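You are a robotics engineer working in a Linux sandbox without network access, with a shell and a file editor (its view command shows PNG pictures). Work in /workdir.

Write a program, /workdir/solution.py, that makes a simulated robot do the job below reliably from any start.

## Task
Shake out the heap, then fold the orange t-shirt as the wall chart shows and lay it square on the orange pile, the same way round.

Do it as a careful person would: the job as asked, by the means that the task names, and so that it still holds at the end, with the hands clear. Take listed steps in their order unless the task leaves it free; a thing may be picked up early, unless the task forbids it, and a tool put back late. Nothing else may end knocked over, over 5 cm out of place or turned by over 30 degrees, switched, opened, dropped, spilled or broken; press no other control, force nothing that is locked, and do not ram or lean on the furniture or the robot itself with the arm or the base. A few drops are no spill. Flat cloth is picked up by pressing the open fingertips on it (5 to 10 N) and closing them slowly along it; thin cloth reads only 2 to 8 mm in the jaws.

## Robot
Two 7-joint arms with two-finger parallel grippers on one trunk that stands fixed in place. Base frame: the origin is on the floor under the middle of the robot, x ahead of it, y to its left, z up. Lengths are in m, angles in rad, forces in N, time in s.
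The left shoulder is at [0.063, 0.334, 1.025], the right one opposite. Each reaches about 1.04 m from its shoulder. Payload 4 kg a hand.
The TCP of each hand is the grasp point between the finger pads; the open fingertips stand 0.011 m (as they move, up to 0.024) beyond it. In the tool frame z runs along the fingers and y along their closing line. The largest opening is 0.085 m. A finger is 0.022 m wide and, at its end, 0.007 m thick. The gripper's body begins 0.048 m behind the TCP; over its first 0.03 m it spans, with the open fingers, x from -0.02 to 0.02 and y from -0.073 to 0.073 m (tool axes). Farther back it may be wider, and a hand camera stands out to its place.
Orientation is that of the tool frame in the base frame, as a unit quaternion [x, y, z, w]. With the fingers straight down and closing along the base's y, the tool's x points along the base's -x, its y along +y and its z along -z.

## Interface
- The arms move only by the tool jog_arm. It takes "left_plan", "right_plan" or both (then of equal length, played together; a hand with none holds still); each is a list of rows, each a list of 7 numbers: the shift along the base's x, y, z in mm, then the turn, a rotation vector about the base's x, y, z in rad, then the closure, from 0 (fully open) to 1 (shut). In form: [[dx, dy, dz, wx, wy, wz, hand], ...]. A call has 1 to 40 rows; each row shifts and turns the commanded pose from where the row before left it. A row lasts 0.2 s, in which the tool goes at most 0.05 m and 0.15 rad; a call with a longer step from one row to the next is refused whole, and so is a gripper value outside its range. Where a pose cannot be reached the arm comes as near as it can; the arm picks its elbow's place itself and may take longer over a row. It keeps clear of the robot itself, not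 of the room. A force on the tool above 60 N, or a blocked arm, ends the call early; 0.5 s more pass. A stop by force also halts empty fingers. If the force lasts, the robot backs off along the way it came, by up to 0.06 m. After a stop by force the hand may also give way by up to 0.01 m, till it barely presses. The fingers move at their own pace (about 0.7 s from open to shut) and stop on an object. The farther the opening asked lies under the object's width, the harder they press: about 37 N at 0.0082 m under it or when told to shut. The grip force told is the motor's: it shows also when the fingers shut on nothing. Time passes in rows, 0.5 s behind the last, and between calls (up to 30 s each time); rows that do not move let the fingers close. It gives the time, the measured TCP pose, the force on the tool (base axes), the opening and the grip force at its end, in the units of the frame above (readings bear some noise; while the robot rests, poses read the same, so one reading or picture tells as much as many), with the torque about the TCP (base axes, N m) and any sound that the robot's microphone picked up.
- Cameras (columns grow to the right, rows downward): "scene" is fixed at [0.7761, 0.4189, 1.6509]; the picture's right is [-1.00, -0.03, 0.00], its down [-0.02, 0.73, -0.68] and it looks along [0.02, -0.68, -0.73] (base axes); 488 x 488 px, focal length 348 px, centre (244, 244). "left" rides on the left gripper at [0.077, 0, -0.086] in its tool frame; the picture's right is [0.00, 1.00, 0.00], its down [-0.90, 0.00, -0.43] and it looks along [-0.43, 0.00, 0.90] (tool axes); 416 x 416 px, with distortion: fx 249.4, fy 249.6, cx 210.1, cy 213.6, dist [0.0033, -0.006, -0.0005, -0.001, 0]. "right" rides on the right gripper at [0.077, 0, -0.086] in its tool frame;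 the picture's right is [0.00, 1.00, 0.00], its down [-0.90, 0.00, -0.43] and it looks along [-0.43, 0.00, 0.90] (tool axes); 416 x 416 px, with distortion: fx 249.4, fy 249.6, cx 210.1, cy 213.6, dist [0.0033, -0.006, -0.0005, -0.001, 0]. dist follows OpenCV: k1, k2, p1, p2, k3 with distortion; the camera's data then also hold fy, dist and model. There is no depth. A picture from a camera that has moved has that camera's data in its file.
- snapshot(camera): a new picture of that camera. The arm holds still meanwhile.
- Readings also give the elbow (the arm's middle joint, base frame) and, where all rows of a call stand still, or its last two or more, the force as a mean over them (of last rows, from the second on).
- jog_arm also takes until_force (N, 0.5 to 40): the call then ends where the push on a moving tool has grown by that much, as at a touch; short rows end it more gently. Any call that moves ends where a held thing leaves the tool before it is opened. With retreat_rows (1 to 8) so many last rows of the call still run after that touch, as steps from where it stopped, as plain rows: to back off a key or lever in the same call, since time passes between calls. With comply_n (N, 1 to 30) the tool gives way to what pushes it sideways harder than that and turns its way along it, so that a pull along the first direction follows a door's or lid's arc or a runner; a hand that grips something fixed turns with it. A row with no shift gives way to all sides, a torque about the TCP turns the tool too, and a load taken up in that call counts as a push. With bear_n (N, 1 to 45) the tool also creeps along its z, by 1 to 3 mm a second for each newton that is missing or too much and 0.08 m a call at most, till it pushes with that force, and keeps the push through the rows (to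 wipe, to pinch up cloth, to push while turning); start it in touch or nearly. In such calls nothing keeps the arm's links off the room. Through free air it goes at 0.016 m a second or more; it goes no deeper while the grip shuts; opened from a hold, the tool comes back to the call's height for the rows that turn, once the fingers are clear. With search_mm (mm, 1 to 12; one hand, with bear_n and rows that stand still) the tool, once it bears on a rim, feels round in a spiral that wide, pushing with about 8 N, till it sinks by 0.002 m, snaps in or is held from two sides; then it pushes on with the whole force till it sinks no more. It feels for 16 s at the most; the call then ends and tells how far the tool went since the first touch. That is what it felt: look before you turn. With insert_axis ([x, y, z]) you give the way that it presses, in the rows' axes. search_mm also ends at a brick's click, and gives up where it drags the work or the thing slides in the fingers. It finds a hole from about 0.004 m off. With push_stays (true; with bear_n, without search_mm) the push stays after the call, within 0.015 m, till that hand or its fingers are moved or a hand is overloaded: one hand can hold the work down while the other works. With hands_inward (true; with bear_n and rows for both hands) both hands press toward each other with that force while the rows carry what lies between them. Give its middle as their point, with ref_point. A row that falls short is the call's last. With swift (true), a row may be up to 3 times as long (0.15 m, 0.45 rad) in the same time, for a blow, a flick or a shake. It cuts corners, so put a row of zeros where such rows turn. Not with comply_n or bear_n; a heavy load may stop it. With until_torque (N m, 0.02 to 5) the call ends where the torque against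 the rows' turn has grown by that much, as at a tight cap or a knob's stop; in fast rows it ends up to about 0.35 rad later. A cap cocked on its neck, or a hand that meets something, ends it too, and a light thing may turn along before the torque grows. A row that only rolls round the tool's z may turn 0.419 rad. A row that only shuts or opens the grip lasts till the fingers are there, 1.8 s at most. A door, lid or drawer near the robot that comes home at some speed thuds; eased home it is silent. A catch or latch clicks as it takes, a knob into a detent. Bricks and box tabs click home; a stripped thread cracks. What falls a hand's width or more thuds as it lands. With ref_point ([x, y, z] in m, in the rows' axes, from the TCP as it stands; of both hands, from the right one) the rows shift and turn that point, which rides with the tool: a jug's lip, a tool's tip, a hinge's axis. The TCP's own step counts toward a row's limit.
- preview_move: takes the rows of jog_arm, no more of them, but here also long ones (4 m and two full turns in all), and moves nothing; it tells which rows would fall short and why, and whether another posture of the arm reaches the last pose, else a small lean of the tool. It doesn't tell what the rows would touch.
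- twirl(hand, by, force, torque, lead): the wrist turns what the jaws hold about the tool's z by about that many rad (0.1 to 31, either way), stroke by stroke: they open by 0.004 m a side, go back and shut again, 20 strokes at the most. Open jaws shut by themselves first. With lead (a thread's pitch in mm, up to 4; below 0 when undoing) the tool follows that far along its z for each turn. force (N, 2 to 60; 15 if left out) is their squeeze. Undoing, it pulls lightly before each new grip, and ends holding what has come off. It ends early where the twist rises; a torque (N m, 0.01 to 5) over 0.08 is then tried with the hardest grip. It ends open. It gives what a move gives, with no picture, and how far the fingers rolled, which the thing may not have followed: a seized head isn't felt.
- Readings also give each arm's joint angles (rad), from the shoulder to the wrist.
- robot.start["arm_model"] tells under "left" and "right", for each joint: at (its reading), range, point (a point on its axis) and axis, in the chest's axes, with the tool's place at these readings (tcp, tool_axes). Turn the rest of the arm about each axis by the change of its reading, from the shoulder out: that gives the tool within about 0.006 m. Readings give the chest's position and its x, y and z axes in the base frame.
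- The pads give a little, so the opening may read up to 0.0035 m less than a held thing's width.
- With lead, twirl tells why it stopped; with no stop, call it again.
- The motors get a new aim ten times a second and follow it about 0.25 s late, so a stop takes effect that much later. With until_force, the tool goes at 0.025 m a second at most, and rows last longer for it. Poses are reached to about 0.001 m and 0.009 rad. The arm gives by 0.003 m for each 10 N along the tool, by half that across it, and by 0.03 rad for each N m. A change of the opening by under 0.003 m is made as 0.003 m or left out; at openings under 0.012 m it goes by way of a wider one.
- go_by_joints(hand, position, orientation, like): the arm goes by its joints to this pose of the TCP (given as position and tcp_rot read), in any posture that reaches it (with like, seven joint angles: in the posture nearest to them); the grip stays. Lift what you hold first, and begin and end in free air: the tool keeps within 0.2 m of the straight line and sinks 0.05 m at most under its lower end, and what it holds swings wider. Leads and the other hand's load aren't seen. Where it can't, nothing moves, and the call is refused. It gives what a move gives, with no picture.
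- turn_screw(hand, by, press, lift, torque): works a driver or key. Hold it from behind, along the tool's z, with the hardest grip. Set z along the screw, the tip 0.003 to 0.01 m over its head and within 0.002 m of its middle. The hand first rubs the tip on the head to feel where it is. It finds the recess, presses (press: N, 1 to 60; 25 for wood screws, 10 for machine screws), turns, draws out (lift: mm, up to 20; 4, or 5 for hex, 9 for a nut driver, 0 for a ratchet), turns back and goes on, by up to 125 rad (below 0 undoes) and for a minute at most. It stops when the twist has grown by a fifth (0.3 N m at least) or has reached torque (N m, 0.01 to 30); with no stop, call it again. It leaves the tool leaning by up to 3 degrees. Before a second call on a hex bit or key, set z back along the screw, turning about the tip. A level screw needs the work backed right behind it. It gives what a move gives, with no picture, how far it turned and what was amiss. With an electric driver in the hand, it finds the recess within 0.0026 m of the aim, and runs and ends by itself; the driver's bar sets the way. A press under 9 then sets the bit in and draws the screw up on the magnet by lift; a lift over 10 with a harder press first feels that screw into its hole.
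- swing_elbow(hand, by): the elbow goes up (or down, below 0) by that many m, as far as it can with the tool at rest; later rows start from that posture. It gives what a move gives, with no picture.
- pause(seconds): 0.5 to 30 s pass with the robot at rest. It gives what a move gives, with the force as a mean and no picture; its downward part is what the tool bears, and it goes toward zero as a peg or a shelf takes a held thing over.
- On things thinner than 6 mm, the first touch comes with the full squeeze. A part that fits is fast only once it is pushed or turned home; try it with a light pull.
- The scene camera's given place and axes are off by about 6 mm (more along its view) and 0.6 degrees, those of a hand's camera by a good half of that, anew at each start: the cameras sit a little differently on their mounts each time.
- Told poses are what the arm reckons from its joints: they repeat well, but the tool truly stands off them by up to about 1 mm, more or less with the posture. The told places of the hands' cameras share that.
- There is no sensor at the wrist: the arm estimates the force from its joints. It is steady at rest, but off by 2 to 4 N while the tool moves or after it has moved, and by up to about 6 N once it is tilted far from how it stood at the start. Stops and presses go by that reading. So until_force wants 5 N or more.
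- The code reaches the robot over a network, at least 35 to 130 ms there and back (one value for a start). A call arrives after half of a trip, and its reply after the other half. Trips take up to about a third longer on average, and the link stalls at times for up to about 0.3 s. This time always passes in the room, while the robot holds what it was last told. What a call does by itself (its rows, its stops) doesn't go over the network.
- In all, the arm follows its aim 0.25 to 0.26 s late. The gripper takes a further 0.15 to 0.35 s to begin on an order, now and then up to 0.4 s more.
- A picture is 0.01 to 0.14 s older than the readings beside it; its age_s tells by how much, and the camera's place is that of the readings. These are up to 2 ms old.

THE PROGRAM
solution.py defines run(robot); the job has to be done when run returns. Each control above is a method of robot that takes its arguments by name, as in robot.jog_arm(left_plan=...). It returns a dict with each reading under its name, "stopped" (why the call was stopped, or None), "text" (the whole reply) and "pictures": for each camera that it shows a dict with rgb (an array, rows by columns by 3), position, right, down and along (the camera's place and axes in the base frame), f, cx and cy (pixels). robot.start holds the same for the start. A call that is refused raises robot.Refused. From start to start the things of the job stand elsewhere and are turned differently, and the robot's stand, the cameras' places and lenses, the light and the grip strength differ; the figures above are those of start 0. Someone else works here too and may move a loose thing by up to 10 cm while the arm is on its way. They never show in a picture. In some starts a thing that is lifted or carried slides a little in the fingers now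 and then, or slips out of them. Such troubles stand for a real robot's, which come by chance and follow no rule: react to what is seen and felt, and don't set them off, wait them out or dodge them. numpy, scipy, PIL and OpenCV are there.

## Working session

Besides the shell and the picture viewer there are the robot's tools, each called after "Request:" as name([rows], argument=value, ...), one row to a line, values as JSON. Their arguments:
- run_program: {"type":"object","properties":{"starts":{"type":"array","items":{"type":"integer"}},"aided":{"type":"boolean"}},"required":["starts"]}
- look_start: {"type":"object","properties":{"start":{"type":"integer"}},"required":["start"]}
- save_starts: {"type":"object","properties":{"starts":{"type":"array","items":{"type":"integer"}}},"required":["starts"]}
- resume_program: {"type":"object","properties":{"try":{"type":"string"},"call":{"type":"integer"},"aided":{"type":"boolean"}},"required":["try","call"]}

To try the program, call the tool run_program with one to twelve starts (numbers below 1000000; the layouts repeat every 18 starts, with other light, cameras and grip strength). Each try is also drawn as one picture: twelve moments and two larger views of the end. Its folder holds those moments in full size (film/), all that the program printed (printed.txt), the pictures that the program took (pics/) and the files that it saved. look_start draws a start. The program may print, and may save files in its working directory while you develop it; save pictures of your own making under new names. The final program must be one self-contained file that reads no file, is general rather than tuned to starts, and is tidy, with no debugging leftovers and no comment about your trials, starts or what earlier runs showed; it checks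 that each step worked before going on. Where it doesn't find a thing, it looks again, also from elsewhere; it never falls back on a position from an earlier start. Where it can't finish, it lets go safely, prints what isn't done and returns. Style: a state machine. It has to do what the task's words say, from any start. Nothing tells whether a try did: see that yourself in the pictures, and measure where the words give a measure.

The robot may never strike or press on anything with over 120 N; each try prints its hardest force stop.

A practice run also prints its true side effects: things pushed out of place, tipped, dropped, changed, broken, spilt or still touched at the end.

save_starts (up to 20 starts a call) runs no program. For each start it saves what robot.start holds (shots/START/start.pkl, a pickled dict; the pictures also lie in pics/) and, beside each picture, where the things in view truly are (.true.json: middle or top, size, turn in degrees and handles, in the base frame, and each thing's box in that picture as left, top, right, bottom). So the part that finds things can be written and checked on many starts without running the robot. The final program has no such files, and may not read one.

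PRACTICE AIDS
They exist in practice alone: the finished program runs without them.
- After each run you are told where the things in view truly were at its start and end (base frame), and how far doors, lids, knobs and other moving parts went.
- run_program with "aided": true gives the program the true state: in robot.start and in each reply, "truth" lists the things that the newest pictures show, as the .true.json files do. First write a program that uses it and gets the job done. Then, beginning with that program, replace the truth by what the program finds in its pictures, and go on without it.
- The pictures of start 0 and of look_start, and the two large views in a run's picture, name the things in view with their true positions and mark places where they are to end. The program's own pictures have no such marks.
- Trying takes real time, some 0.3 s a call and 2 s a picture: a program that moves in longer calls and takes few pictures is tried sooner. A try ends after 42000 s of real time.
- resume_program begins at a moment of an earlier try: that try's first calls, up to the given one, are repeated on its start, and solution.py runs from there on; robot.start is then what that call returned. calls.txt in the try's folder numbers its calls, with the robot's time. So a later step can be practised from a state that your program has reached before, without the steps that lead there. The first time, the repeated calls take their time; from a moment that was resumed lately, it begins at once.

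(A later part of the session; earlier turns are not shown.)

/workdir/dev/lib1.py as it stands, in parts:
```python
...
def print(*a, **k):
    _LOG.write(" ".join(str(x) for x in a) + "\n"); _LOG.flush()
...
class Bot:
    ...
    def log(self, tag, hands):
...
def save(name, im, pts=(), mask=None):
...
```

View /workdir/m.png

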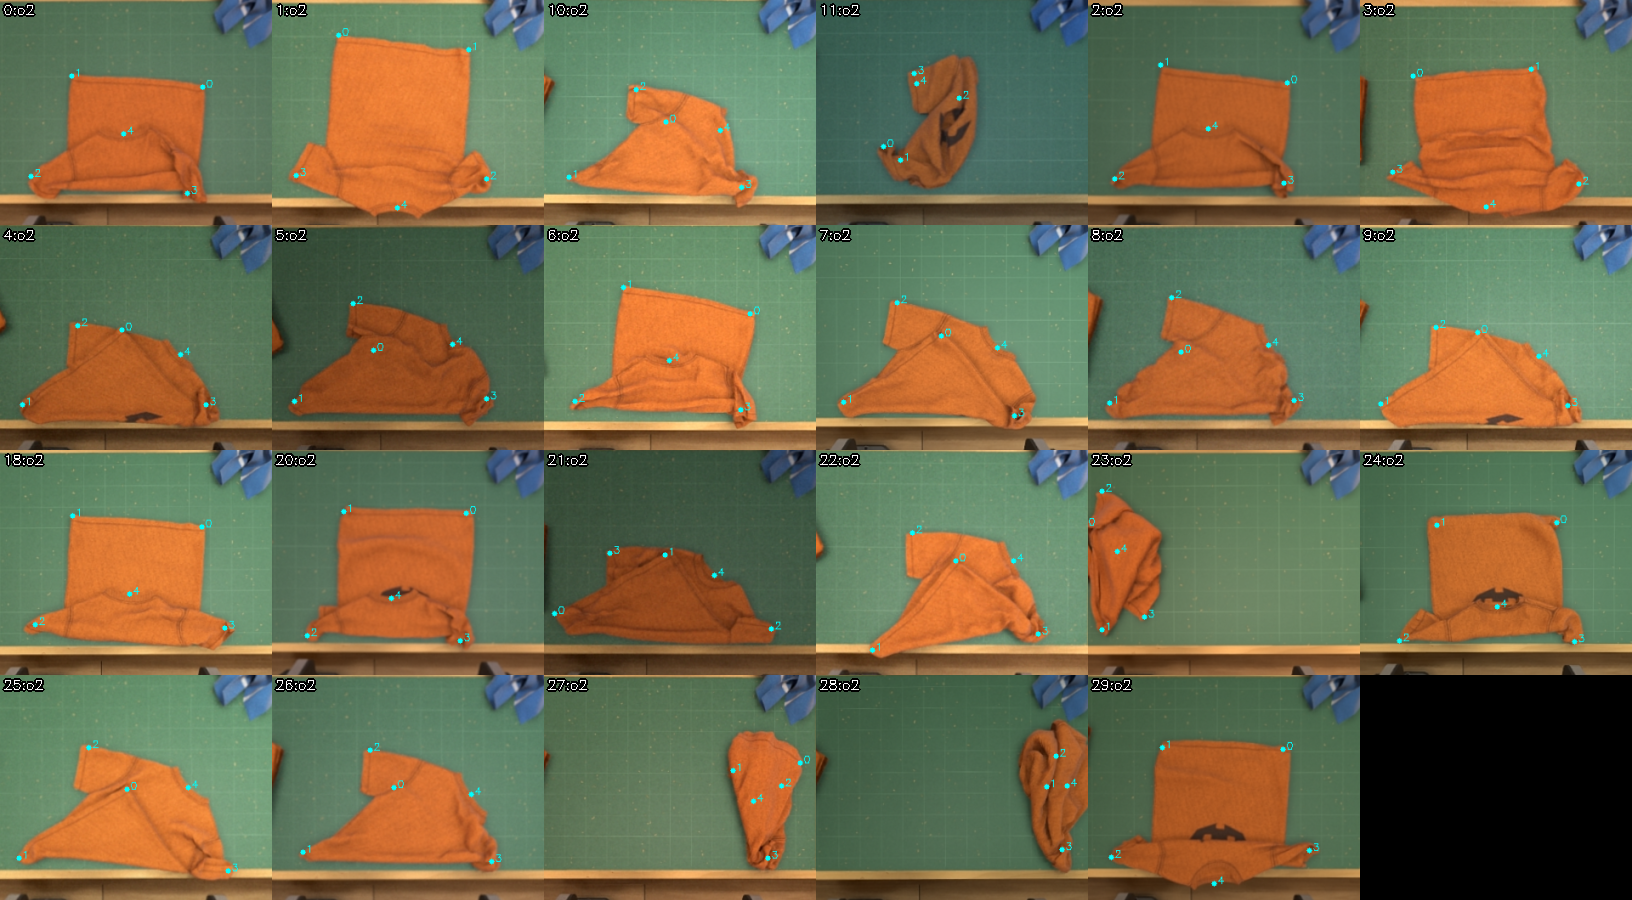

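View /workdir/m2.png

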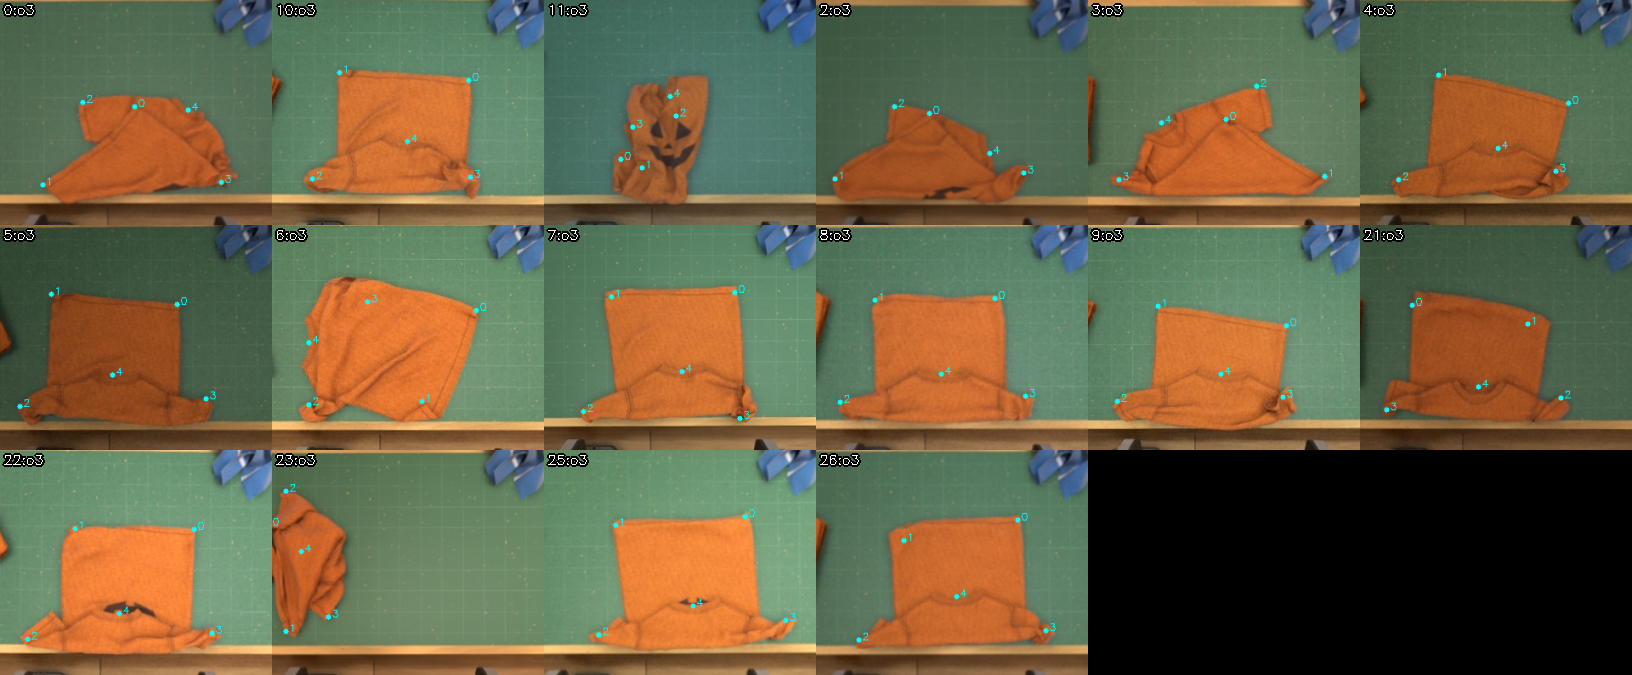

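```bash
cd /workdir && ls runs/006_start20/pics | head -30 && cat runs/006_start20/pics/$(ls runs/006_start20/pics | grep right.json | head -1) && echo && grep -E "snap|area" runs/006_start20/log.txt | cut -c1-200 && python3 - <<'EOF'
import pickle,numpy as np
for s in range(18):
    S=pickle.load(open(f'shots/{s}/start.pkl','rb'))
    p=S['pictures']['right']
    print(s,S['left_position'],S['right_position'],np.round(S['right_tcp_rot'],2),np.round(p['along'],2),round(p['f'],1),p.get('dist'))
print(p.keys())
EOF
```

```text
000_left.json
000_left.png
000_right.json
000_right.png
000_scene.json
000_scene.png
003_right.json
003_right.png
013_right.json
013_right.png
022_scene.json
022_scene.png
026_right.json
026_right.png
035_scene.json
035_scene.png
039_right.json
039_right.png
048_scene.json
048_scene.png
052_right.json
052_right.png
{"position": [0.3186, -0.5285, 1.1976], "right": [0.0004, 1.0, 0.0005], "down": [0.9018, -0.0006, 0.4322], "along": [0.4322, 0.0003, -0.9018], "f": 249.4, "cx": 210.1, "cy": 213.6, "fy": 249.6, "dist": [0.0033, -0.006, -0.0005, -0.001, 0], "model": "radial", "age_s": 0.093}
#2   snap right {'own_corners': [[0.445, -0.345, 0.741], [0.517, -0.336, 0.741], [0.573, -0.439, 0.741], [0.469, -0.264, 0.741]], 'neck': [0.608, -0.363, 0.745], 'lies_open': 0.21, 'top_z': 0.851}
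area o0 0.028428000000000002 0.21
#9   snap right {'own_corners': [[0.511, -0.397, 0.744], [0.623, -0.373, 0.741], [0.603, -0.313, 0.742], [0.566, -0.64, 0.756]], 'neck': [0.692, -0.499, 0.764], 'lies_open': 0.4, 'top_z': 0.787}
area o1 0.05818400000000001 0.4
#16   snap scene {'own_corners': [[0.817, -0.569, 0.764], [0.873, -0.289, 0.771], [0.766, -0.197, 1.075], [0.741, -0.572, 1.073]], 'neck': [0.757, -0.403, 1.116], 'lies_open': 0.29, 'top_z': 1.128}
#19   snap right {'own_corners': [[0.731, -0.576, 0.743], [0.735, -0.288, 0.751], [0.443, -0.203, 0.741], [0.432, -0.562, 0.749]], 'neck': [0.531, -0.4, 0.747], 'lies_open': 0.66, 'top_z': 0.783}
area o2 0.096264 0.66
#26   snap scene {'own_corners': [[0.871, -0.521, 1.208], [0.872, -0.239, 1.206], [0.866, -0.195, 0.865], [0.881, -0.539, 0.874]], 'neck': [0.884, -0.356, 0.788], 'lies_open': 0.13, 'top_z': 1.218}
#29   snap right {'own_corners': [[0.445, -0.515, 0.758], [0.44, -0.233, 0.755], [0.65, -0.154, 0.741], [0.692, -0.564, 0.752]], 'neck': [0.784, -0.35, 0.744], 'lies_open': 0.81, 'top_z': 0.774}
area o4 0.12218000000000001 0.81
#36   snap scene {'own_corners': [[0.341, -0.529, 1.191], [0.33, -0.225, 1.189], [0.303, -0.22, 0.929], [0.315, -0.588, 0.994]], 'neck': [0.316, -0.397, 0.89], 'lies_open': 0.16, 'top_z': 1.212}
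#39   snap right {'own_corners': [[0.828, -0.516, 0.752], [0.835, -0.224, 0.767], [0.719, -0.139, 0.747], [0.741, -0.592, 0.746]], 'neck': [0.644, -0.378, 0.742], 'lies_open': 0.61, 'top_z': 0.775}
area o5 0.08802800000000001 0.61
0 [0.3754, -0.0242, 1.0203] [0.3308, -0.4862, 1.0737] [-0.  1.  0.  0.] [ 0.43  0.   -0.9 ] 249.4 [ 0.0033 -0.006  -0.0005 -0.001   0.    ]
1 [0.3749, -0.0406, 1.0469] [0.4847, -0.5771, 1.0128] [0. 1. 0. 0.] [ 0.43 -0.   -0.9 ] 249.4 [ 0.0033 -0.006  -0.0005 -0.001   0.    ]
2 [0.5422, -0.0431, 1.0726] [0.3995, -0.5069, 1.1123] [0. 1. 0. 0.] [ 0.43  0.   -0.9 ] 249.4 [ 0.0033 -0.006  -0.0005 -0.001   0.    ]
3 [0.3745, -0.0375, 1.0239] [0.4125, -0.4724, 1.1147] [-0.  1. -0. -0.] [ 0.43 -0.   -0.9 ] 249.4 [ 0.0033 -0.006  -0.0005 -0.001   0.    ]
4 [0.4547, -0.069, 1.0244] [0.3244, -0.4923, 1.081] [-0.  1.  0.  0.] [ 0.43  0.   -0.9 ] 249.4 [ 0.0033 -0.006  -0.0005 -0.001   0.    ]
5 [0.374, -0.0417, 1.0533] [0.4341, -0.4524, 1.104] [0. 1. 0. 0.] [ 0.43 -0.   -0.9 ] 249.4 [ 0.0033 -0.006  -0.0005 -0.001   0.    ]
6 [0.4559, -0.0609, 1.1131] [0.4333, -0.6041, 1.0734] [-0.  1.  0.  0.] [ 0.43  0.   -0.9 ] 249.4 [ 0.0033 -0.006  -0.0005 -0.001   0.    ]
7 [0.543, -0.0185, 1.0853] [0.4774, -0.582, 1.0144] [ 0.  1. -0.  0.] [ 0.43 -0.   -0.9 ] 249.4 [ 0.0033 -0.006  -0.0005 -0.001   0.    ]
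8 [0.3757, -0.0242, 1.0291] [0.488, -0.5433, 1.0612] [0. 1. 0. 0.] [ 0.43 -0.   -0.9 ] 249.4 [ 0.0033 -0.006  -0.0005 -0.001   0.    ]
9 [0.4538, -0.0696, 1.0605] [0.4266, -0.5814, 1.0611] [0. 1. 0. 0.] [ 0.43  0.   -0.9 ] 249.4 [ 0.0033 -0.006  -0.0005 -0.001   0.    ]
10 [0.5427, -0.0283, 1.0616] [0.3741, -0.493, 1.0141] [-0.  1.  0.  0.] [ 0.43  0.   -0.9 ] 249.4 [ 0.0033 -0.006  -0.0005 -0.001   0.    ]
11 [0.376, -0.0149, 1.0308] [0.4509, -0.6024, 1.0298] [0. 1. 0. 0.] [ 0.43 -0.   -0.9 ] 249.4 [ 0.0033 -0.006  -0.0005 -0.001   0.    ]
12 [0.3735, -0.0394, 1.0591] [0.4527, -0.4835, 1.1121] [-0.  1.  0. -0.] [ 0.43  0.   -0.9 ] 249.4 [ 0.0033 -0.006  -0.0005 -0.001   0.    ]
13 [0.5364, -0.0863, 1.0112] [0.4327, -0.4865, 1.1068] [ 0.  1.  0. -0.] [ 0.43  0.   -0.9 ] 249.4 [ 0.0033 -0.006  -0.0005 -0.001   0.    ]
14 [0.3743, -0.04, 1.0339] [0.4537, -0.512, 1.0791] [0. 1. 0. 0.] [ 0.43 -0.   -0.9 ] 249.4 [ 0.0033 -0.006  -0.0005 -0.001   0.    ]
15 [0.4554, -0.065, 1.1125] [0.3582, -0.4762, 1.0193] [-0.  1.  0.  0.] [ 0.43  0.   -0.9 ] 249.4 [ 0.0033 -0.006  -0.0005 -0.001   0.    ]
16 [0.5421, -0.0336, 1.0836] [0.4553, -0.6131, 1.0115] [-0.  1.  0.  0.] [ 0.43  0.   -0.9 ] 249.4 [ 0.0033 -0.006  -0.0005 -0.001   0.    ]
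17 [0.4513, -0.0861, 1.1047] [0.4514, -0.5428, 1.0713] [0. 1. 0. 0.] [ 0.43  0.   -0.9 ] 249.4 [ 0.0033 -0.006  -0.0005 -0.001   0.    ]
dict_keys(['position', 'right', 'down', 'along', 'f', 'cx', 'cy', 'fy', 'dist', 'model', 'age_s', 'rgb'])
```

```bash
cd /workdir && cat runs/*/log.txt | grep "^      !" | sed -E 's/[-0-9.]+/N/g' | cut -c1-230 | sort | uniq -c | sort -rn | head -20; grep -E -A3 "stretch" runs/006_start27/log.txt runs/006_start20/log.txt | cut -c1-220; cat runs/007_start1/log.txt | cut -c1-170 | head -50
```

```text
     31       ! stopped in row N (left hand): the force on the tool changed by as much as was asked; the commanded pose now lies on the row's line, as far along as the tool got
     29       ! stopped in row N (right hand): the force on the tool changed by as much as was asked; the commanded pose now lies on the row's line, as far along as the tool got
     12       ! stops so far: N, the hardest at N N
      7       ! left hand out of reach, approached as far as the arm can: row N (row N: joint N at its end (N is at the shoulder); short by N m and N rad)
      6       ! left hand out of reach, approached as far as the arm can: row N (row N: the arm would meet the other arm; short by N m and N rad)
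      5       ! right hand out of reach, approached as far as the arm can: row N (row N: joint N at its end (N is at the shoulder); short by N m and N rad)
      2       ! stopped in row N (left hand): the held thing left the tool; the commanded pose is now the measured one
      1       ! stopped in row N (right hand): the force on the tool passed its limit at N N (the readings are from after the stop); the commanded pose is now the measured one
      1       ! stopped in row N (right hand): the arm was blocked (hand on the other arm); the commanded pose is now the measured one
      1       ! stopped in row N (left hand): the force on the tool passed its limit at N N (the readings are from after the stop) (hand on the other arm); the commanded pose is now the measured one
runs/006_start27/log.txt:#13 [ 606.3 real   49.3 sim] stretch
runs/006_start27/log.txt-      ! stopped in row 2 (left hand): the held thing left the tool; the commanded pose is now the measured one
runs/006_start27/log.txt-       l [0.6387, -0.1513, 1.1643] err [-0.001 -0.046 -0.006] F [-0.6, -0.7, 0.4] w 0.0 q [ 0.8  0.5  0.2  1.2 -0.3  0.6  0.1]
runs/006_start27/log.txt-       r [0.6383, -0.6269, 1.167] err [-0.002  0.048 -0.003] F [-2.0, 0.1, 1.4] w 0.0043 q [ 0.1  0.3  0.8  1.6 -0.7  0.6  0.7]
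--
runs/006_start27/log.txt:#23 [ 812.9 real   80.7 sim] stretch
runs/006_start27/log.txt-       l [0.6414, -0.1999, 1.2291] err [ 0.001  0.    -0.001] F [-1.4, -0.1, 0.6] w 0.0 q [ 0.8  0.5  0.2  1.  -0.5  0.6  0.7]
runs/006_start27/log.txt-       r [0.6405, -0.5402, 1.2288] err [ 0.    -0.    -0.001] F [-1.3, -1.4, -0.8] w 0.0 q [ 0.2  0.2  0.9  1.5 -0.7  0.8  0.3]
runs/006_start27/log.txt-taut 0.340301322360052 [-1.4, -0.1, 0.6] [-1.3, -1.4, -0.8]
--
runs/006_start27/log.txt:#33 [ 903.9 real  111.5 sim] stretch
runs/006_start27/log.txt-       l [0.6404, -0.2303, 1.2082] err [ 0.    -0.    -0.002] F [-0.4, -0.7, 0.4] w 0.0 q [ 0.9  0.7  0.3  0.8 -0.4  0.8  0.5]
runs/006_start27/log.txt-       r [0.6382, -0.5102, 1.2038] err [-0.002 -0.    -0.006] F [-2.2, 1.6, 0.4] w 0.0 q [-0.1  0.1  0.2  1.6 -0.2  0.6 -0.2]
runs/006_start27/log.txt-taut 0.2799432263870658 [-0.4, -0.7, 0.4] [-2.2, 1.6, 0.4]
--
runs/006_start20/log.txt:#13 [ 824.1 real   59.5 sim] stretch
runs/006_start20/log.txt-      ! stopped in row 2 (left hand): the force on the tool changed by as much as was asked; the commanded pose now lies on the row's line, as far along as the tool got
runs/006_start20/log.txt-       l [0.6379, -0.1987, 1.1591] err [-0.002 -0.079 -0.011] F [-0.6, -9.3, -1.5] w 0.0033 q [ 1.   0.6  0.5  1.1 -0.6  0.7  0.4]
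runs/006_start20/log.txt-       r [0.6381, -0.5772, 1.1663] err [-0.002  0.084 -0.004] F [-2.0, 5.9, 0.1] w 0.0035 q [-0.3  0.2  0.2  1.6 -0.3  0.5  0.2]
--
runs/006_start20/log.txt:#23 [1110.7 real   87.2 sim] stretch
runs/006_start20/log.txt-      ! stopped in row 1 (left hand): the force on the tool changed by as much as was asked; the commanded pose now lies on the row's line, as far along as the tool got
runs/006_start20/log.txt-       l [0.6386, -0.2179, 1.2162] err [-0.001 -0.018 -0.014] F [-0.9, -8.2, -0.4] w 0.0024 q [ 1.   0.6  0.6  0.8 -0.6  0.9  0.3]
runs/006_start20/log.txt-       r [0.6389, -0.5179, 1.2227] err [-0.001  0.022 -0.007] F [-0.5, 5.8, -0.8] w 0.0033 q [-0.2  0.1  0.1  1.5 -0.2  0.6  0.1]
--
runs/006_start20/log.txt:#33 [1407.5 real  117.0 sim] stretch
runs/006_start20/log.txt-      ! stopped in row 1 (left hand): the force on the tool changed by as much as was asked; the commanded pose now lies on the row's line, as far along as the tool got
runs/006_start20/log.txt-       l [0.6392, -0.2154, 1.2248] err [-0.001 -0.015 -0.005] F [-1.1, -7.9, -1.4] w 0.002 q [ 1.   0.6  0.5  0.8 -0.5  0.9  0.5]
runs/006_start20/log.txt-       r [0.6389, -0.5224, 1.2277] err [-0.001  0.018 -0.002] F [-1.5, 5.4, -0.3] w 0.0029 q [-0.3  0.1  0.1  1.5 -0.2  0.6  0. ]
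wall 22:24:19
#1 [   4.4 real   60.8 sim] to pinch
       l [0.7662, -0.2784, 0.7698] err [0.001 0.    0.001] F [1.1, -0.7, 3.8] w 0.0484 q [ 0.8  1.4  0.2  0.8 -0.9  0.1  0.7]
       r [0.7459, -0.5656, 0.7694] err [-0. -0. -0.] F [-0.8, 0.4, -1.1] w 0.0464 q [-0.3  1.2  0.   0.6 -0.1  1.2  0.3]
#2 [  70.2 real   70.9 sim] pinch
       l [0.7778, -0.2922, 0.7649] err [ 0.013 -0.014 -0.004] F [-2.2, 0.2, 9.9] w 0.0032 q [ 0.8  1.4  0.3  0.6 -0.9  0.2  0.6]
       r [0.7491, -0.5628, 0.7664] err [ 0.003  0.002 -0.003] F [1.5, 3.5, 6.9] w 0.004 q [-0.3  1.3  0.   0.6 -0.1  1.2  0.3]
#3 [ 104.4 real   75.1 sim] lift
       l [0.3447, -0.2527, 1.2226] err [-0.     0.003 -0.007] F [1.2, -2.2, 2.2] w 0.0032 q [ 1.5  0.5  0.8  1.  -0.5  1.3 -0.3]
       r [0.3415, -0.5269, 1.2228] err [-0.003 -0.002 -0.007] F [-1.4, 1.7, -3.7] w 0.004 q [-0.4 -0.3  0.1  1.7  0.1  1.2  0.6]
#4   snap scene {'own_corners': [[0.348, -0.261, 1.191], [0.36, -0.531, 1.215], [0.328, -0.57, 0.898], [0.329, -0.233, 0.885]], 'neck': [0.28, -0.411, 0.822], 'lies_open'
#5 [ 138.7 real   79.6 sim] drag
       l [0.7545, -0.2454, 0.7673] err [-0.     0.    -0.002] F [-0.3, -3.3, 7.4] w 0.0032 q [ 0.9  1.3  0.5  0.7 -0.7  0.4  0.3]
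       r [0.7656, -0.5271, 0.7665] err [-0.001 -0.002 -0.003] F [-3.3, 2.9, 4.9] w 0.004 q [-0.3  1.3  0.1  0.6 -0.1  1.2  0.4]
#6 [ 162.0 real   86.1 sim] release
       l [0.5008, 0.0226, 0.9411] err [ 0.001  0.003 -0.009] F [-0.1, -0.8, 1.2] w 0.0499 q [ 0.9  0.5  0.5  1.7 -0.4  0.8  0.7]
       r [0.3939, -0.4035, 1.1718] err [-0.002 -0.004 -0.007] F [-0.3, -0.2, -0.8] w 0.0848 q [-0.3 -0.2  0.   1.8 -0.1  1.2  0.3]
#7   snap right {'own_corners': [[0.78, -0.244, 0.742], [0.781, -0.538, 0.753], [0.431, -0.61, 0.745], [0.431, -0.232, 0.745]], 'neck': [0.386, -0.401, 0.716], 'lies_open
area s0 0.12906399999999998 0.9
#8 [ 163.6 real   87.5 sim] close
       r [0.3677, -0.3943, 1.0722] err [-0.001 -0.004 -0.007] F [-1.6, -0.8, -1.6] w 0.0848 q [-0.3 -0.3  0.   2.1 -0.1  0.9  0.4]
#9   snap right {'own_corners': [[0.78, -0.244, 0.742], [0.781, -0.538, 0.753], [0.431, -0.61, 0.745], [0.431, -0.232, 0.745]], 'neck': [0.386, -0.401, 0.716], 'lies_open
area s1 0.12712 0.9
```

```bash
mkdir -p /workdir/src && cd /workdir && cat > src/a_geometry.py <<'EOF'
"""Shakes out the orange t-shirt, folds it as the wall chart shows and lays it on the orange pile.

The chart: spread it face down, sides and sleeves in, hem up to the collar, turn it over onto the pile.
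Lengths are in m and angles in rad, in the robot's base frame.
"""
import itertools

import cv2
import numpy as np
from scipy.optimize import least_squares
from scipy.spatial.transform import Rotation as Rot

HANDS = ("left", "right")
SIDE = {"left": 1, "right": -1}

# The workplace.
TABLE = 0.74
TABLE_EDGE = 0.39
PILE_TOP = 0.782
SPREAD_AT = np.array([0.782, -0.388])       # the middle of the hem of a shirt spread out for folding

# The shirt, flat and folded.
HEM_WIDTH, SHIRT_LENGTH = 0.305, 0.44
SLEEVE_DEPTH = 0.315                        # from the hem to where a sleeve is taken
FOLDED_WIDTH, FOLDED_LENGTH = 0.184, 0.225

# The robot.
SHOULDER = {hand: np.array([0.063, 0.334 * SIDE[hand], 1.025]) for hand in HANDS}
UPPER_ARM, FOREARM, WRIST = 0.4208, 0.3143, 0.3095
FULL_OPENING = 0.0852
CAMERA_ON_HAND, CAMERA_TILT = np.array([0.077, 0, -0.086]), 0.445
FINGERS_DOWN = Rot.from_rotvec([np.pi, 0, 0])


# ---------------------------------------------------------------- geometry

def unit(vector):
    return np.asarray(vector, float) / (np.linalg.norm(vector) + 1e-12)


def heading(angle):
    return np.array([np.cos(angle), np.sin(angle)])


def angle_of(vector):
    return float(np.arctan2(vector[1], vector[0]))


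def wrap(angle):
    return (angle + np.pi) % (2 * np.pi) - np.pi


def distance(a, b):
    return float(np.linalg.norm(np.asarray(a) - b))


def radial(hand, point):
    """The heading from a hand's shoulder to a point."""
    return angle_of(np.asarray(point)[:2] - SHOULDER[hand][:2])


class Frame:
    """The middle of one end of a garment. Depth runs from there into the garment, against `ahead`."""

    def __init__(self, origin, angle):
        self.origin, self.angle = np.asarray(origin, float), float(wrap(angle))
        self.ahead, self.left = heading(angle), heading(angle + np.pi / 2)

    def at(self, depth, across=0.0):
        return self.origin - self.ahead * depth + self.left * across

    def local(self, points):
        return (self.origin - points) @ self.ahead, (points - self.origin) @ self.left


class Pose:
    """A hand's pose. The camera side faces `azimuth`; pitch leans the fingers that way, roll to the left of it."""

    def __init__(self, values):
        self.values = np.array(values, float)
        self.position = self.values[:3]
        self.azimuth, self.roll, self.pitch, self.opening = self.values[3:]
        self.rotation = Rot.from_euler("ZXY", [self.azimuth, self.roll, -self.pitch]) * FINGERS_DOWN
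        self.fingers = self.rotation.apply([0, 0, 1])

    @classmethod
    def measured(cls, position, quaternion, near_azimuth, opening):
        azimuth, roll, pitch = (Rot.from_quat(quaternion) * FINGERS_DOWN.inv()).as_euler("ZXY")
        return cls([*position, near_azimuth + wrap(azimuth - near_azimuth), roll, -pitch, opening])

    @classmethod
    def reaching(cls, hand, tip, azimuth, roll=0.0, pitch=0.0, opening=0.0, toward=None):
        """Fingertips at `tip`, leaning as little further toward a heading (or outward) as the reach needs."""
        toward = (radial(hand, tip) if toward is None else toward) - azimuth
        for more in np.arange(0, 1.3, 0.02):
            pose = cls([*tip, azimuth, roll + more * np.sin(toward), pitch + more * np.cos(toward), opening])
            pose = pose.shifted(-pose.fingers * tip_length(opening))
            if np.linalg.norm(pose.wrist(hand)) < 0.712:
                break
        return pose

    @classmethod
    def looking(cls, point, height, azimuth=0.0):
        """The hand's camera looks straight down, with the point in the part that the fingers leave clear."""
        pose = cls([*(point - heading(azimuth) * height / 3), TABLE + height, azimuth, 0, CAMERA_TILT, FULL_OPENING])
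        return pose.shifted(-pose.rotation.apply(CAMERA_ON_HAND))

    def shifted(self, flat=(0, 0), up=0.0, opening=None):
        values = self.values.copy()
        values[:len(flat)] += flat
        values[2] += up
        values[6] = self.opening if opening is None else opening
        return Pose(values)

    def tip(self):
        return self.position + self.fingers * tip_length(self.opening)

    def wrist(self, hand):
        return self.position - WRIST * self.fingers - SHOULDER[hand]

    def posture(self, hand):
        """Joint angles, with the elbow straight up, that about reach this pose."""
        wrist = self.wrist(hand)
        span = np.clip(np.linalg.norm(wrist), 0.15, UPPER_ARM + FOREARM - 0.002)
        swing = angle_of(wrist)
        lift = np.arctan2(np.hypot(wrist[0], wrist[1]), wrist[2])
        lift -= np.arccos((UPPER_ARM ** 2 + span ** 2 - FOREARM ** 2) / (2 * UPPER_ARM * span))
        bend = np.pi - np.arccos((UPPER_ARM ** 2 + FOREARM ** 2 - span ** 2) / (2 * UPPER_ARM * FOREARM))
        rest = Rot.from_euler("ZY", [swing, lift + bend]).inv() * self.rotation * Rot.from_rotvec([0, 0, np.pi])
        m = rest.as_matrix()
        twist, nod, spin = np.arctan2(m[1, 2], m[0, 2]), np.arccos(np.clip(m[2, 2], -1, 1)), np.arctan2(m[2, 1], -m[2, 0])
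        if abs(twist) > 2.0:
            twist, nod, spin = wrap(twist + np.pi), -nod, wrap(spin + np.pi)
        side = SIDE[hand]
        return [float(v) for v in (-side * swing, lift, 0, bend, side * twist, nod, side * spin)]


def tip_length(opening):
    """How far the fingertips stand beyond the TCP; they swing forward as they shut."""
    sine = opening / 0.1146 - 0.087
    return 0.011 + 0.05715 * (np.sqrt(1 - sine ** 2) - 0.754)

EOF
cat > src/b_vision.py <<'EOF'

# ---------------------------------------------------------------- seeing

CELL = 0.002
GRID = np.stack(np.meshgrid(1.0 - CELL * np.arange(350), 0.24 - CELL * np.arange(570), indexing="ij"), -1)


def cells_of(points):
    """Column and row in the map of the table."""
    return ((GRID[0, 0] - np.asarray(points)) / CELL)[..., ::-1]


def points_of(cells):
    return GRID[0, 0] - CELL * np.asarray(cells, float)[..., ::-1]


def morph(mask, operation, size):
    return cv2.morphologyEx(mask.astype(np.uint8), operation, np.ones((size, size), np.uint8)) > 0


class Camera:
    """A picture with its camera's place, put right by the error of the mount (shift and turn, camera axes)."""

    def __init__(self, picture, error=np.zeros(6)):
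        self.picture = picture
        axes = np.array([picture["right"], picture["down"], picture["along"]], float).T
        self.position = picture["position"] + axes @ error[:3]
        self.axes = axes @ Rot.from_rotvec(error[3:]).as_matrix()

    def rays(self, points, height):
        return (np.concatenate([points, np.full(points.shape[:-1] + (1,), height)], -1) - self.position) @ self.axes

    def points(self, rays, height):
        rays = rays @ self.axes.T
        return self.position[:2] + rays[:, :2] * (height - self.position[2]) / rays[:, 2:]

    def top_view(self, height):
        """The picture as a map of the level plane at this height."""
        picture, rays = self.picture, self.rays(GRID, height)
        x, y = (np.clip(rays[..., k] / np.maximum(rays[..., 2], 1e-3), -1.5, 1.5) for k in (0, 1))
        k1, k2, p1, p2, k3 = picture.get("dist", np.zeros(5))
        r2 = x * x + y * y
        scale = 1 + r2 * (k1 + r2 * (k2 + r2 * k3))
        column = picture["f"] * (x * scale + 2 * p1 * x * y + p2 * (r2 + 2 * x * x)) + picture["cx"]
        row = picture.get("fy", picture["f"]) * (y * scale + p1 * (r2 + 2 * y * y) + 2 * p2 * x * y) + picture["cy"]
        return cv2.remap(np.asarray(picture["rgb"]), np.float32(column - 0.5), np.float32(row - 0.5), cv2.INTER_LINEAR)


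def colours(image):
    """The smoothed map, its redness measured from the green mat, and where the mat shows."""
    smooth = cv2.GaussianBlur(image.astype(np.float32), (0, 0), 0.8) + 1
    redness = np.log(smooth[..., 0] / smooth[..., 1])
    green = (redness < -0.1) & (smooth[..., 1] > smooth[..., 2]) & (smooth[..., 1] > 30)
    redness -= np.median(redness[green]) if green.sum() > 200 else -0.4
    return smooth, redness, (abs(redness) < 0.2) & (smooth[..., 1] > 30)


def mount_error(pictures):
    """The error of a hand camera's mount, from how the mat's pattern shifts between its views."""
    views, matches = [], []
    for picture in pictures:
        camera = Camera(picture)
        smooth, _, mat = colours(camera.top_view(TABLE))
        grey = np.log(smooth.sum(-1))
        detail = grey - cv2.GaussianBlur(grey, (0, 0), 4)
        mat = morph(morph(mat, cv2.MORPH_CLOSE, 7), cv2.MORPH_ERODE, 21)
        views.append((camera, np.uint8(np.clip(128 + 800 * detail, 0, 255)), mat))
    for (first, pattern, mat), (second, other, other_mat) in itertools.combinations(views, 2):
        marks = cv2.goodFeaturesToTrack(pattern, 80, 0.05, 10, mask=np.uint8(mat & other_mat))
        if marks is None or len(marks) < 12:
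            continue
        moved, found, _ = cv2.calcOpticalFlowPyrLK(pattern, other, marks, None, winSize=(31, 31), maxLevel=2)
        shift = (moved - marks)[:, 0]
        good = (found[:, 0] > 0) & (np.linalg.norm(shift - np.median(shift, 0), axis=1) < 3)
        if good.mean() > 0.5:
            matches.append([(camera.picture, camera.rays(points_of(cells[good, 0]), TABLE))
                            for camera, cells in ((first, marks), (second, moved))])
    likely = np.array([0.003] * 3 + [0.005] * 3)

    def misfit(error):
        seen = [[Camera(picture, error * likely).points(rays, TABLE) for picture, rays in match] for match in matches]
        return np.concatenate([error] + [(a - b).ravel() / 0.002 for a, b in seen])

    return least_squares(misfit, np.zeros(6), loss="soft_l1").x * likely


class Cloth:
    """The orange cloth that a camera sees: the patch with most of its area in the wanted part of the table."""

    def __init__(self, camera, height, wanted, pile=None):
        self.image = camera.top_view(height)
        smooth, redness, _ = colours(self.image)
        orange = (redness > 0.8) & (smooth[..., 0] > 45) & (GRID[..., 0] > TABLE_EDGE + 0.005) & (GRID[..., 1] > -0.82)
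        if pile is not None:
            orange &= ~shadow_of(pile, camera, height)
        orange = morph(morph(orange, cv2.MORPH_OPEN, 3), cv2.MORPH_CLOSE, 7)
        count, labels = cv2.connectedComponents(np.uint8(orange))
        votes = np.bincount(labels[orange], np.where(wanted, 1.0, 0.01)[orange], count)
        outlines, _ = cv2.findContours(np.uint8(orange & (labels == votes.argmax())), cv2.RETR_EXTERNAL, cv2.CHAIN_APPROX_NONE)
        self.mask = cv2.drawContours(np.zeros(orange.shape, np.uint8), outlines, -1, 1, cv2.FILLED) > 0
        self.points = GRID[self.mask]
        self.area = len(self.points) * CELL ** 2
        bright = np.percentile(smooth[..., 0][self.mask], 75) if self.area else 0
        dark = self.mask & (smooth[..., 0] < 0.55 * bright) & (redness > 0.3) & (redness < 0.95)
        self.print = GRID[morph(dark, cv2.MORPH_OPEN, 3)]
        self.print_area = len(self.print) * CELL ** 2

    def sides(self, frame, depth, band=0.008):
        """How far the cloth reaches to the left and to the right at this depth."""
        depths, across = frame.local(self.points)
        across = across[abs(depths - depth) < band]
        return np.array([across.max(), across.min()]) if len(across) else np.zeros(2)

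    def ends(self, frame, across, band=0.008):
        """The depths at which the cloth begins and ends on this line."""
        depths, offsets = frame.local(self.points)
        depths = depths[abs(offsets - across) < band]
        return np.array([depths.min(), depths.max()]) if len(depths) else np.zeros(2)

    def inside(self, point, inset):
        """A place this far within the cloth from its edge nearest to the point."""
        edge = self.points[np.argmin(np.linalg.norm(self.points - point, axis=1))]
        near = self.points[np.linalg.norm(self.points - edge, axis=1) < 0.05]
        return edge + unit(near.mean(0) - edge) * inset

    def tip(self, direction, inset=0.016):
        return self.inside(self.points[np.argmax(self.points @ direction)], inset)

    def square_end(self, width, angles, depth=0.11):
        """The best straight end of about this width between two square corners: its frame, width and quality."""
        small = cv2.resize(np.float32(self.mask), None, fx=0.5, fy=0.5, interpolation=cv2.INTER_AREA)
        steps = 2 * CELL * np.arange(-35, 36)
        places = 2 * CELL * np.arange(-110, 111)
        best = (-np.inf, None)
        for angle in angles:
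            frame = Frame(self.points.mean(0), angle)
            cells = np.float32(cells_of(frame.at(places[:, None, None], places[None, :, None])) / 2 - 0.25)
            turned = cv2.remap(small, cells[..., 0], cells[..., 1], cv2.INTER_LINEAR)
            down, across = steps[:, None], abs(2 * CELL * np.arange(-50, 51))[None, :] - width / 2
            body = (down > 0.004) & (down < depth) & (across < -0.01)
            beyond = (down < -0.004) & (down > -0.03) & (across < 0.03)
            beside = (down > 0) & (down < depth) & (across > 0.012) & (across < 0.035)
            rim = body & ((down < 0.03) | (across > -0.035))
            kernel = body / body.sum() / 2 + rim / rim.sum() / 2 - beyond / beyond.sum() - beside / beside.sum()
            score = cv2.filter2D(turned, -1, np.float32(kernel), borderType=cv2.BORDER_CONSTANT)
            row, column = np.unravel_index(score.argmax(), score.shape)
            if score.max() > best[0]:
                best = (float(score.max()), Frame(frame.at(places[row], places[column]), angle))
        quality, frame = best
        offsets = np.linspace(-0.36, 0.36, 9) * width
        slope, start = np.polyfit(offsets, [self.ends(frame, a, 0.004)[0] for a in offsets], 1)
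        if abs(slope) < 0.2 and abs(start) < 0.03:
            frame = Frame(frame.at(start), frame.angle + np.arctan(slope))
        left, right = np.median([self.sides(frame, d, 0.004) for d in np.linspace(0.03, depth, 7)], 0)
        return Frame(frame.at(0, (left + right) / 2), frame.angle), left - right, quality


def shadow_of(pile, camera, height):
    """The part of a map at this height that the pile hides."""
    corners = np.array([pile.at(depth, across) for depth in (-0.02, FOLDED_LENGTH + 0.012) for across in (-0.107, 0.107)])
    seen = np.vstack([camera.points(camera.rays(corners, z), height) for z in (TABLE, PILE_TOP)])
    hull = cv2.convexHull(np.int32(np.round(cells_of(seen))))
    return cv2.fillConvexPoly(np.zeros(GRID.shape[:2], np.uint8), hull, 1) > 0

EOF
cat > dev/offline.py <<'EOF'
import json,glob,re,ast,sys,time
from PIL import Image
exec(open('/workdir/src/a_geometry.py').read()+open('/workdir/src/b_vision.py').read())
def load(f):
    p=json.load(open(f[:-4]+'.json')); p['rgb']=np.array(Image.open(f).convert('RGB')); return p
def truth_pile(s):
    T=json.load(open(glob.glob('/workdir/shots/%d/pics/*scene.true.json'%(s%18))[0])); T=T if isinstance(T,list) else T.get('things',T)
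    t=[t for t in T if t['name'].startswith('folded')][0]; a=np.radians(t['yaw']+90)
    return Frame(np.array(t['centre'][:2])+heading(a)*0.1125,a)
def draw(c,pts=(),frame=None,text=''):
    im=c.image.copy()
    cs,_=cv2.findContours(np.uint8(c.mask),cv2.RETR_EXTERNAL,cv2.CHAIN_APPROX_NONE); cv2.drawContours(im,cs,-1,(255,255,255),1)
    for p in cells_of(c.print).round().astype(int): im[p[1],p[0]]=(0,0,255)
    for p in pts: cv2.circle(im,tuple(int(round(v)) for v in cells_of(np.asarray(p)[:2])),3,(0,255,255),-1)
    if frame: cv2.line(im,*[tuple(int(round(v)) for v in cells_of(frame.at(0,a))) for a in (-.15,.15)],(255,0,255),1)
    cv2.putText(im,text,(185,75),0,0.5,(255,255,255),1)
    return im
def sheet(ims,cols,name='m.png',crop=(60,325,180,500),scale=1):
    ims=[cv2.resize(i[crop[0]:crop[1],crop[2]:crop[3]],None,fx=scale,fy=scale,interpolation=cv2.INTER_AREA) for i in ims]
    while len(ims)%cols: ims.append(ims[0]*0)
    Image.fromarray(np.vstack([np.hstack(ims[i:i+cols]) for i in range(0,len(ims),cols)])).save(name)
EOF
cat > dev/t1.py <<'EOF'
exec(open('/workdir/dev/offline.py').read())
ims=[];E0=[];E1=[]
for d in sorted(glob.glob('runs/00[46]_start*')):
    s=int(d.split('start')[1])
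    fs=sorted(glob.glob(d+'/pics/*_right.png'))
    tr=[ast.literal_eval(l[l.index('{'):]) for l in open(d+'/log.txt') if 'snap right' in l]
    if len(fs)<4: continue
    t=time.time(); err=mount_error([load(fs[0]),load(fs[1])]); t=time.time()-t
    print(s,'err',np.round(err*1000,1),round(t,2))
    for f,T in list(zip(fs[1:],tr)):
        K=np.array(T['own_corners'])[:,:2]
        out=[]
        for e in (np.zeros(6),err):
            c=Cloth(Camera(load(f),e),TABLE+.004,GRID[...,1]<-.18,truth_pile(s))
            t=time.time(); fr,w,q=c.square_end(HEM_WIDTH,np.arange(0,6.28,0.087)); t=time.time()-t
            out.append(fr.origin-(K[0]+K[1])/2)
        ok=np.linalg.norm(out[1])<0.03
        up=np.cross(K[0]-K[1],np.array(T['neck'][:2])-K[0])<0
        print('    ',f[-13:-10],'A %.3f q %.2f w %.3f'%(c.area,q,w),'HEM' if ok else '-',np.round(np.array(out)*1000).tolist() if ok else '','print %.1f'%(c.print_area*1e4),'up' if up else 'down')
        if ok and q>0.9: E0.append(out[0]);E1.append(out[1])
        if q>0.75 and not ok or ok and q<0.88: ims.append(draw(c,K[:2],fr,'%d %s q%.2f'%(s,f[-13:-10],q)))
print(np.mean(E0,0),np.std(E0,0),np.mean(E1,0),np.std(E1,0),t)
sheet(ims,6,scale=.8)
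EOF
python3 dev/t1.py 2>&1 | grep -v Deprec | awk '/err/ || /HEM/ || /q 0.[789]/ || /\[/' | head -130
```

```text
  up=np.cross(K[0]-K[1],np.array(T['neck'][:2])-K[0])<0
0 err [0. 0. 0. 0. 0. 0.] 0.14
     013 A 0.054 q 0.88 w 0.273 -  print 0.0 down
     026 A 0.089 q 1.00 w 0.313 HEM [[5.0, -2.0], [5.0, -2.0]] print 1.2 up
     039 A 0.073 q 0.85 w 0.334 -  print 2.4 up
     052 A 0.109 q 0.81 w 0.338 -  print 40.4 up
1 err [0. 0. 0. 0. 0. 0.] 0.08
     013 A 0.042 q 0.70 w 0.260 -  print 0.0 down
     026 A 0.132 q 1.00 w 0.319 HEM [[-3.0, -2.0], [-3.0, -2.0]] print 0.0 down
10 err [0. 0. 0. 0. 0. 0.] 0.09
     027 A 0.067 q 0.76 w 0.267 -  print 0.0 up
     041 A 0.090 q 1.00 w 0.308 HEM [[4.0, -3.0], [4.0, -3.0]] print 0.0 up
     055 A 0.110 q 0.96 w 0.296 -  print 0.0 down
11 err [-1.3  0.4  1.4 -1.6 -0.6  0.9] 0.07
     027 A 0.043 q 0.91 w 0.309 -  print 20.8 up
     041 A 0.049 q 0.98 w 0.304 -  print 33.3 up
     055 A 0.049 q 0.98 w 0.305 -  print 34.0 up
2 err [ 0.4 -0.4 -0.1  5.1 -0.8 -0.1] 0.08
     013 A 0.054 q 0.90 w 0.273 -  print 0.0 down
     027 A 0.088 q 1.00 w 0.310 HEM [[-4.0, -5.0], [-0.0, -5.0]] print 0.0 up
     041 A 0.063 q 0.79 w 0.293 HEM [[20.0, 14.0], [15.0, 22.0]] print 7.6 up
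     055 A 0.087 q 0.92 w 0.290 -  print 35.3 up
3 err [0. 0. 0. 0. 0. 0.] 0.07
     027 A 0.104 q 1.00 w 0.302 HEM [[1.0, -12.0], [1.0, -12.0]] print 0.0 down
     041 A 0.072 q 0.82 w 0.375 -  print 0.0 down
     054 A 0.094 q 1.00 w 0.305 HEM [[-11.0, -4.0], [-11.0, -4.0]] print 0.0 down
4 err [0. 0. 0. 0. 0. 0.] 0.12
     013 A 0.068 q 0.83 w 0.303 -  print 23.7 up
     027 A 0.074 q 0.82 w 0.331 -  print 6.5 up
     041 A 0.084 q 1.00 w 0.309 HEM [[7.0, -1.0], [7.0, -1.0]] print 0.0 up
     055 A 0.114 q 1.00 w 0.309 HEM [[4.0, 4.0], [4.0, 4.0]] print 0.0 down
5 err [0. 0. 0. 0. 0. 0.] 0.07
     013 A 0.048 q 0.71 w 0.277 -  print 0.0 down
     027 A 0.082 q 0.77 w 0.313 -  print 0.0 up
     041 A 0.095 q 1.00 w 0.305 HEM [[1.0, -9.0], [1.0, -9.0]] print 0.0 up
     055 A 0.092 q 0.90 w 0.291 -  print 0.0 down
6 err [-3.  -0.8  1.3  3.  -2.2  0.1] 0.12
     013 A 0.054 q 0.93 w 0.281 -  print 0.0 down
     027 A 0.088 q 1.00 w 0.315 HEM [[6.0, -9.0], [8.0, -5.0]] print 0.0 up
     041 A 0.107 q 0.97 w 0.302 -  print 0.0 down
     055 A 0.099 q 1.00 w 0.311 HEM [[10.0, -0.0], [12.0, 4.0]] print 14.9 up
7 err [0. 0. 0. 0. 0. 0.] 0.07
     013 A 0.057 q 0.85 w 0.338 -  print 15.4 up
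     026 A 0.079 q 0.77 w 0.307 -  print 0.0 up
     039 A 0.097 q 1.00 w 0.310 HEM [[11.0, 2.0], [11.0, 2.0]] print 6.6 up
     052 A 0.074 q 0.83 w 0.304 -  print 0.0 up
8 err [0. 0. 0. 0. 0. 0.] 0.08
     026 A 0.078 q 0.86 w 0.319 -  print 0.0 up
     039 A 0.096 q 1.00 w 0.304 HEM [[4.0, -12.0], [4.0, -12.0]] print 0.0 up
     053 A 0.103 q 0.94 w 0.308 -  print 0.0 down
9 err [0. 0. 0. 0. 0. 0.] 0.08
     013 A 0.055 q 0.79 w 0.333 -  print 13.6 up
     026 A 0.072 q 0.81 w 0.334 -  print 5.4 up
     039 A 0.086 q 1.00 w 0.302 HEM [[-0.0, -4.0], [-0.0, -4.0]] print 1.3 up
     052 A 0.101 q 0.96 w 0.279 HEM [[-18.0, -3.0], [-18.0, -3.0]] print 0.0 down
18 err [0. 0. 0. 0. 0. 0.] 0.07
     027 A 0.098 q 1.00 w 0.312 HEM [[1.0, -1.0], [1.0, -1.0]] print 0.0 up
     041 A 0.132 q 1.00 w 0.312 HEM [[-3.0, -0.0], [-3.0, -0.0]] print 43.6 up
     054 A 0.125 q 0.95 w 0.285 HEM [[-7.0, 8.0], [-7.0, 8.0]] print 40.2 up
20 err [0. 0. 0. 0. 0. 0.] 0.08
     013 A 0.058 q 0.94 w 0.283 -  print 0.4 down
     026 A 0.096 q 1.00 w 0.312 HEM [[5.0, -3.0], [5.0, -3.0]] print 7.1 up
     039 A 0.122 q 0.96 w 0.300 -  print 14.0 down
     052 A 0.089 q 0.81 w 0.308 -  print 11.8 up
21 err [0. 0. 0. 0. 0. 0.] 0.07
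     013 A 0.055 q 0.70 w 0.269 -  print 0.7 down
     026 A 0.076 q 0.77 w 0.317 -  print 0.0 down
     064 A 0.077 q 0.96 w 0.316 -  print 0.0 down
22 err [ 0.8 -1.7  0.4 -3.   5.5  1.7] 0.09
     013 A 0.047 q 0.82 w 0.320 -  print 0.5 up
     026 A 0.070 q 0.83 w 0.299 -  print 0.0 up
     039 A 0.097 q 1.00 w 0.306 HEM [[1.0, 17.0], [1.0, 13.0]] print 17.4 up
     052 A 0.130 q 1.00 w 0.305 HEM [[0.0, 8.0], [-1.0, 3.0]] print 41.6 up
     065 A 0.125 q 0.98 w 0.290 HEM [[-5.0, 11.0], [-6.0, 6.0]] print 38.0 up
23 err [0. 0. 0. 0. 0. 0.] 0.07
     027 A 0.035 q 0.73 w 0.275 -  print 0.0 up
     041 A 0.035 q 0.73 w 0.268 -  print 0.0 up
24 err [0. 0. 0. 0. 0. 0.] 0.06
     013 A 0.051 q 0.93 w 0.332 -  print 0.0 down
     026 A 0.093 q 1.00 w 0.301 HEM [[19.0, 9.0], [19.0, 9.0]] print 18.4 up
     040 A 0.111 q 0.95 w 0.304 -  print 6.9 down
     054 A 0.065 q 0.84 w 0.324 -  print 22.8 up
25 err [-0.4  2.9  1.6  1.5 -1.1 -0.3] 0.07
     013 A 0.063 q 0.83 w 0.340 -  print 23.0 up
     026 A 0.087 q 0.82 w 0.311 -  print 0.0 up
     039 A 0.099 q 0.99 w 0.316 HEM [[0.0, -10.0], [-3.0, -8.0]] print 2.1 up
     053 A 0.128 q 0.99 w 0.313 -  print 1.9 down
     066 A 0.090 q 0.81 w 0.310 -  print 12.1 up
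26 err [0. 0. 0. 0. 0. 0.] 0.08
     013 A 0.060 q 0.79 w 0.347 -  print 0.0 down
     026 A 0.074 q 0.86 w 0.306 -  print 0.0 up
     039 A 0.095 q 1.00 w 0.305 HEM [[23.0, 14.0], [23.0, 14.0]] print 0.0 up
     052 A 0.123 q 0.94 w 0.318 -  print 40.6 up
     065 A 0.055 q 0.73 w 0.270 -  print 31.4 up
27 err [0. 0. 0. 0. 0. 0.] 0.08
     013 A 0.050 q 0.80 w 0.321 -  print 3.0 up
     027 A 0.037 q 0.93 w 0.297 -  print 0.0 up
     042 A 0.037 q 0.93 w 0.297 -  print 0.0 up
     055 A 0.036 q 0.92 w 0.295 -  print 0.0 up
28 err [0. 0. 0. 0. 0. 0.] 0.06
     013 A 0.062 q 0.71 w 0.353 -  print 0.9 up
     027 A 0.042 q 0.83 w 0.278 -  print 0.0 up
     041 A 0.042 q 0.83 w 0.279 -  print 0.0 up
     055 A 0.042 q 0.83 w 0.278 -  print 0.0 up
29 err [0. 0. 0. 0. 0. 0.] 0.06
     026 A 0.108 q 1.00 w 0.311 HEM [[12.0, -2.0], [12.0, -2.0]] print 34.6 up
     039 A 0.130 q 0.99 w 0.311 HEM [[2.0, -4.0], [2.0, -4.0]] print 43.6 up
     052 A 0.118 q 0.89 w 0.276 HEM [[-1.0, 8.0], [-1.0, 8.0]] print 33.6 up
[ 0.00241457 -0.00054897] [0.00834961 0.00745652] [ 0.00252598 -0.00071139] [0.00848149 0.0065691 ] 0.4413564205169678
```

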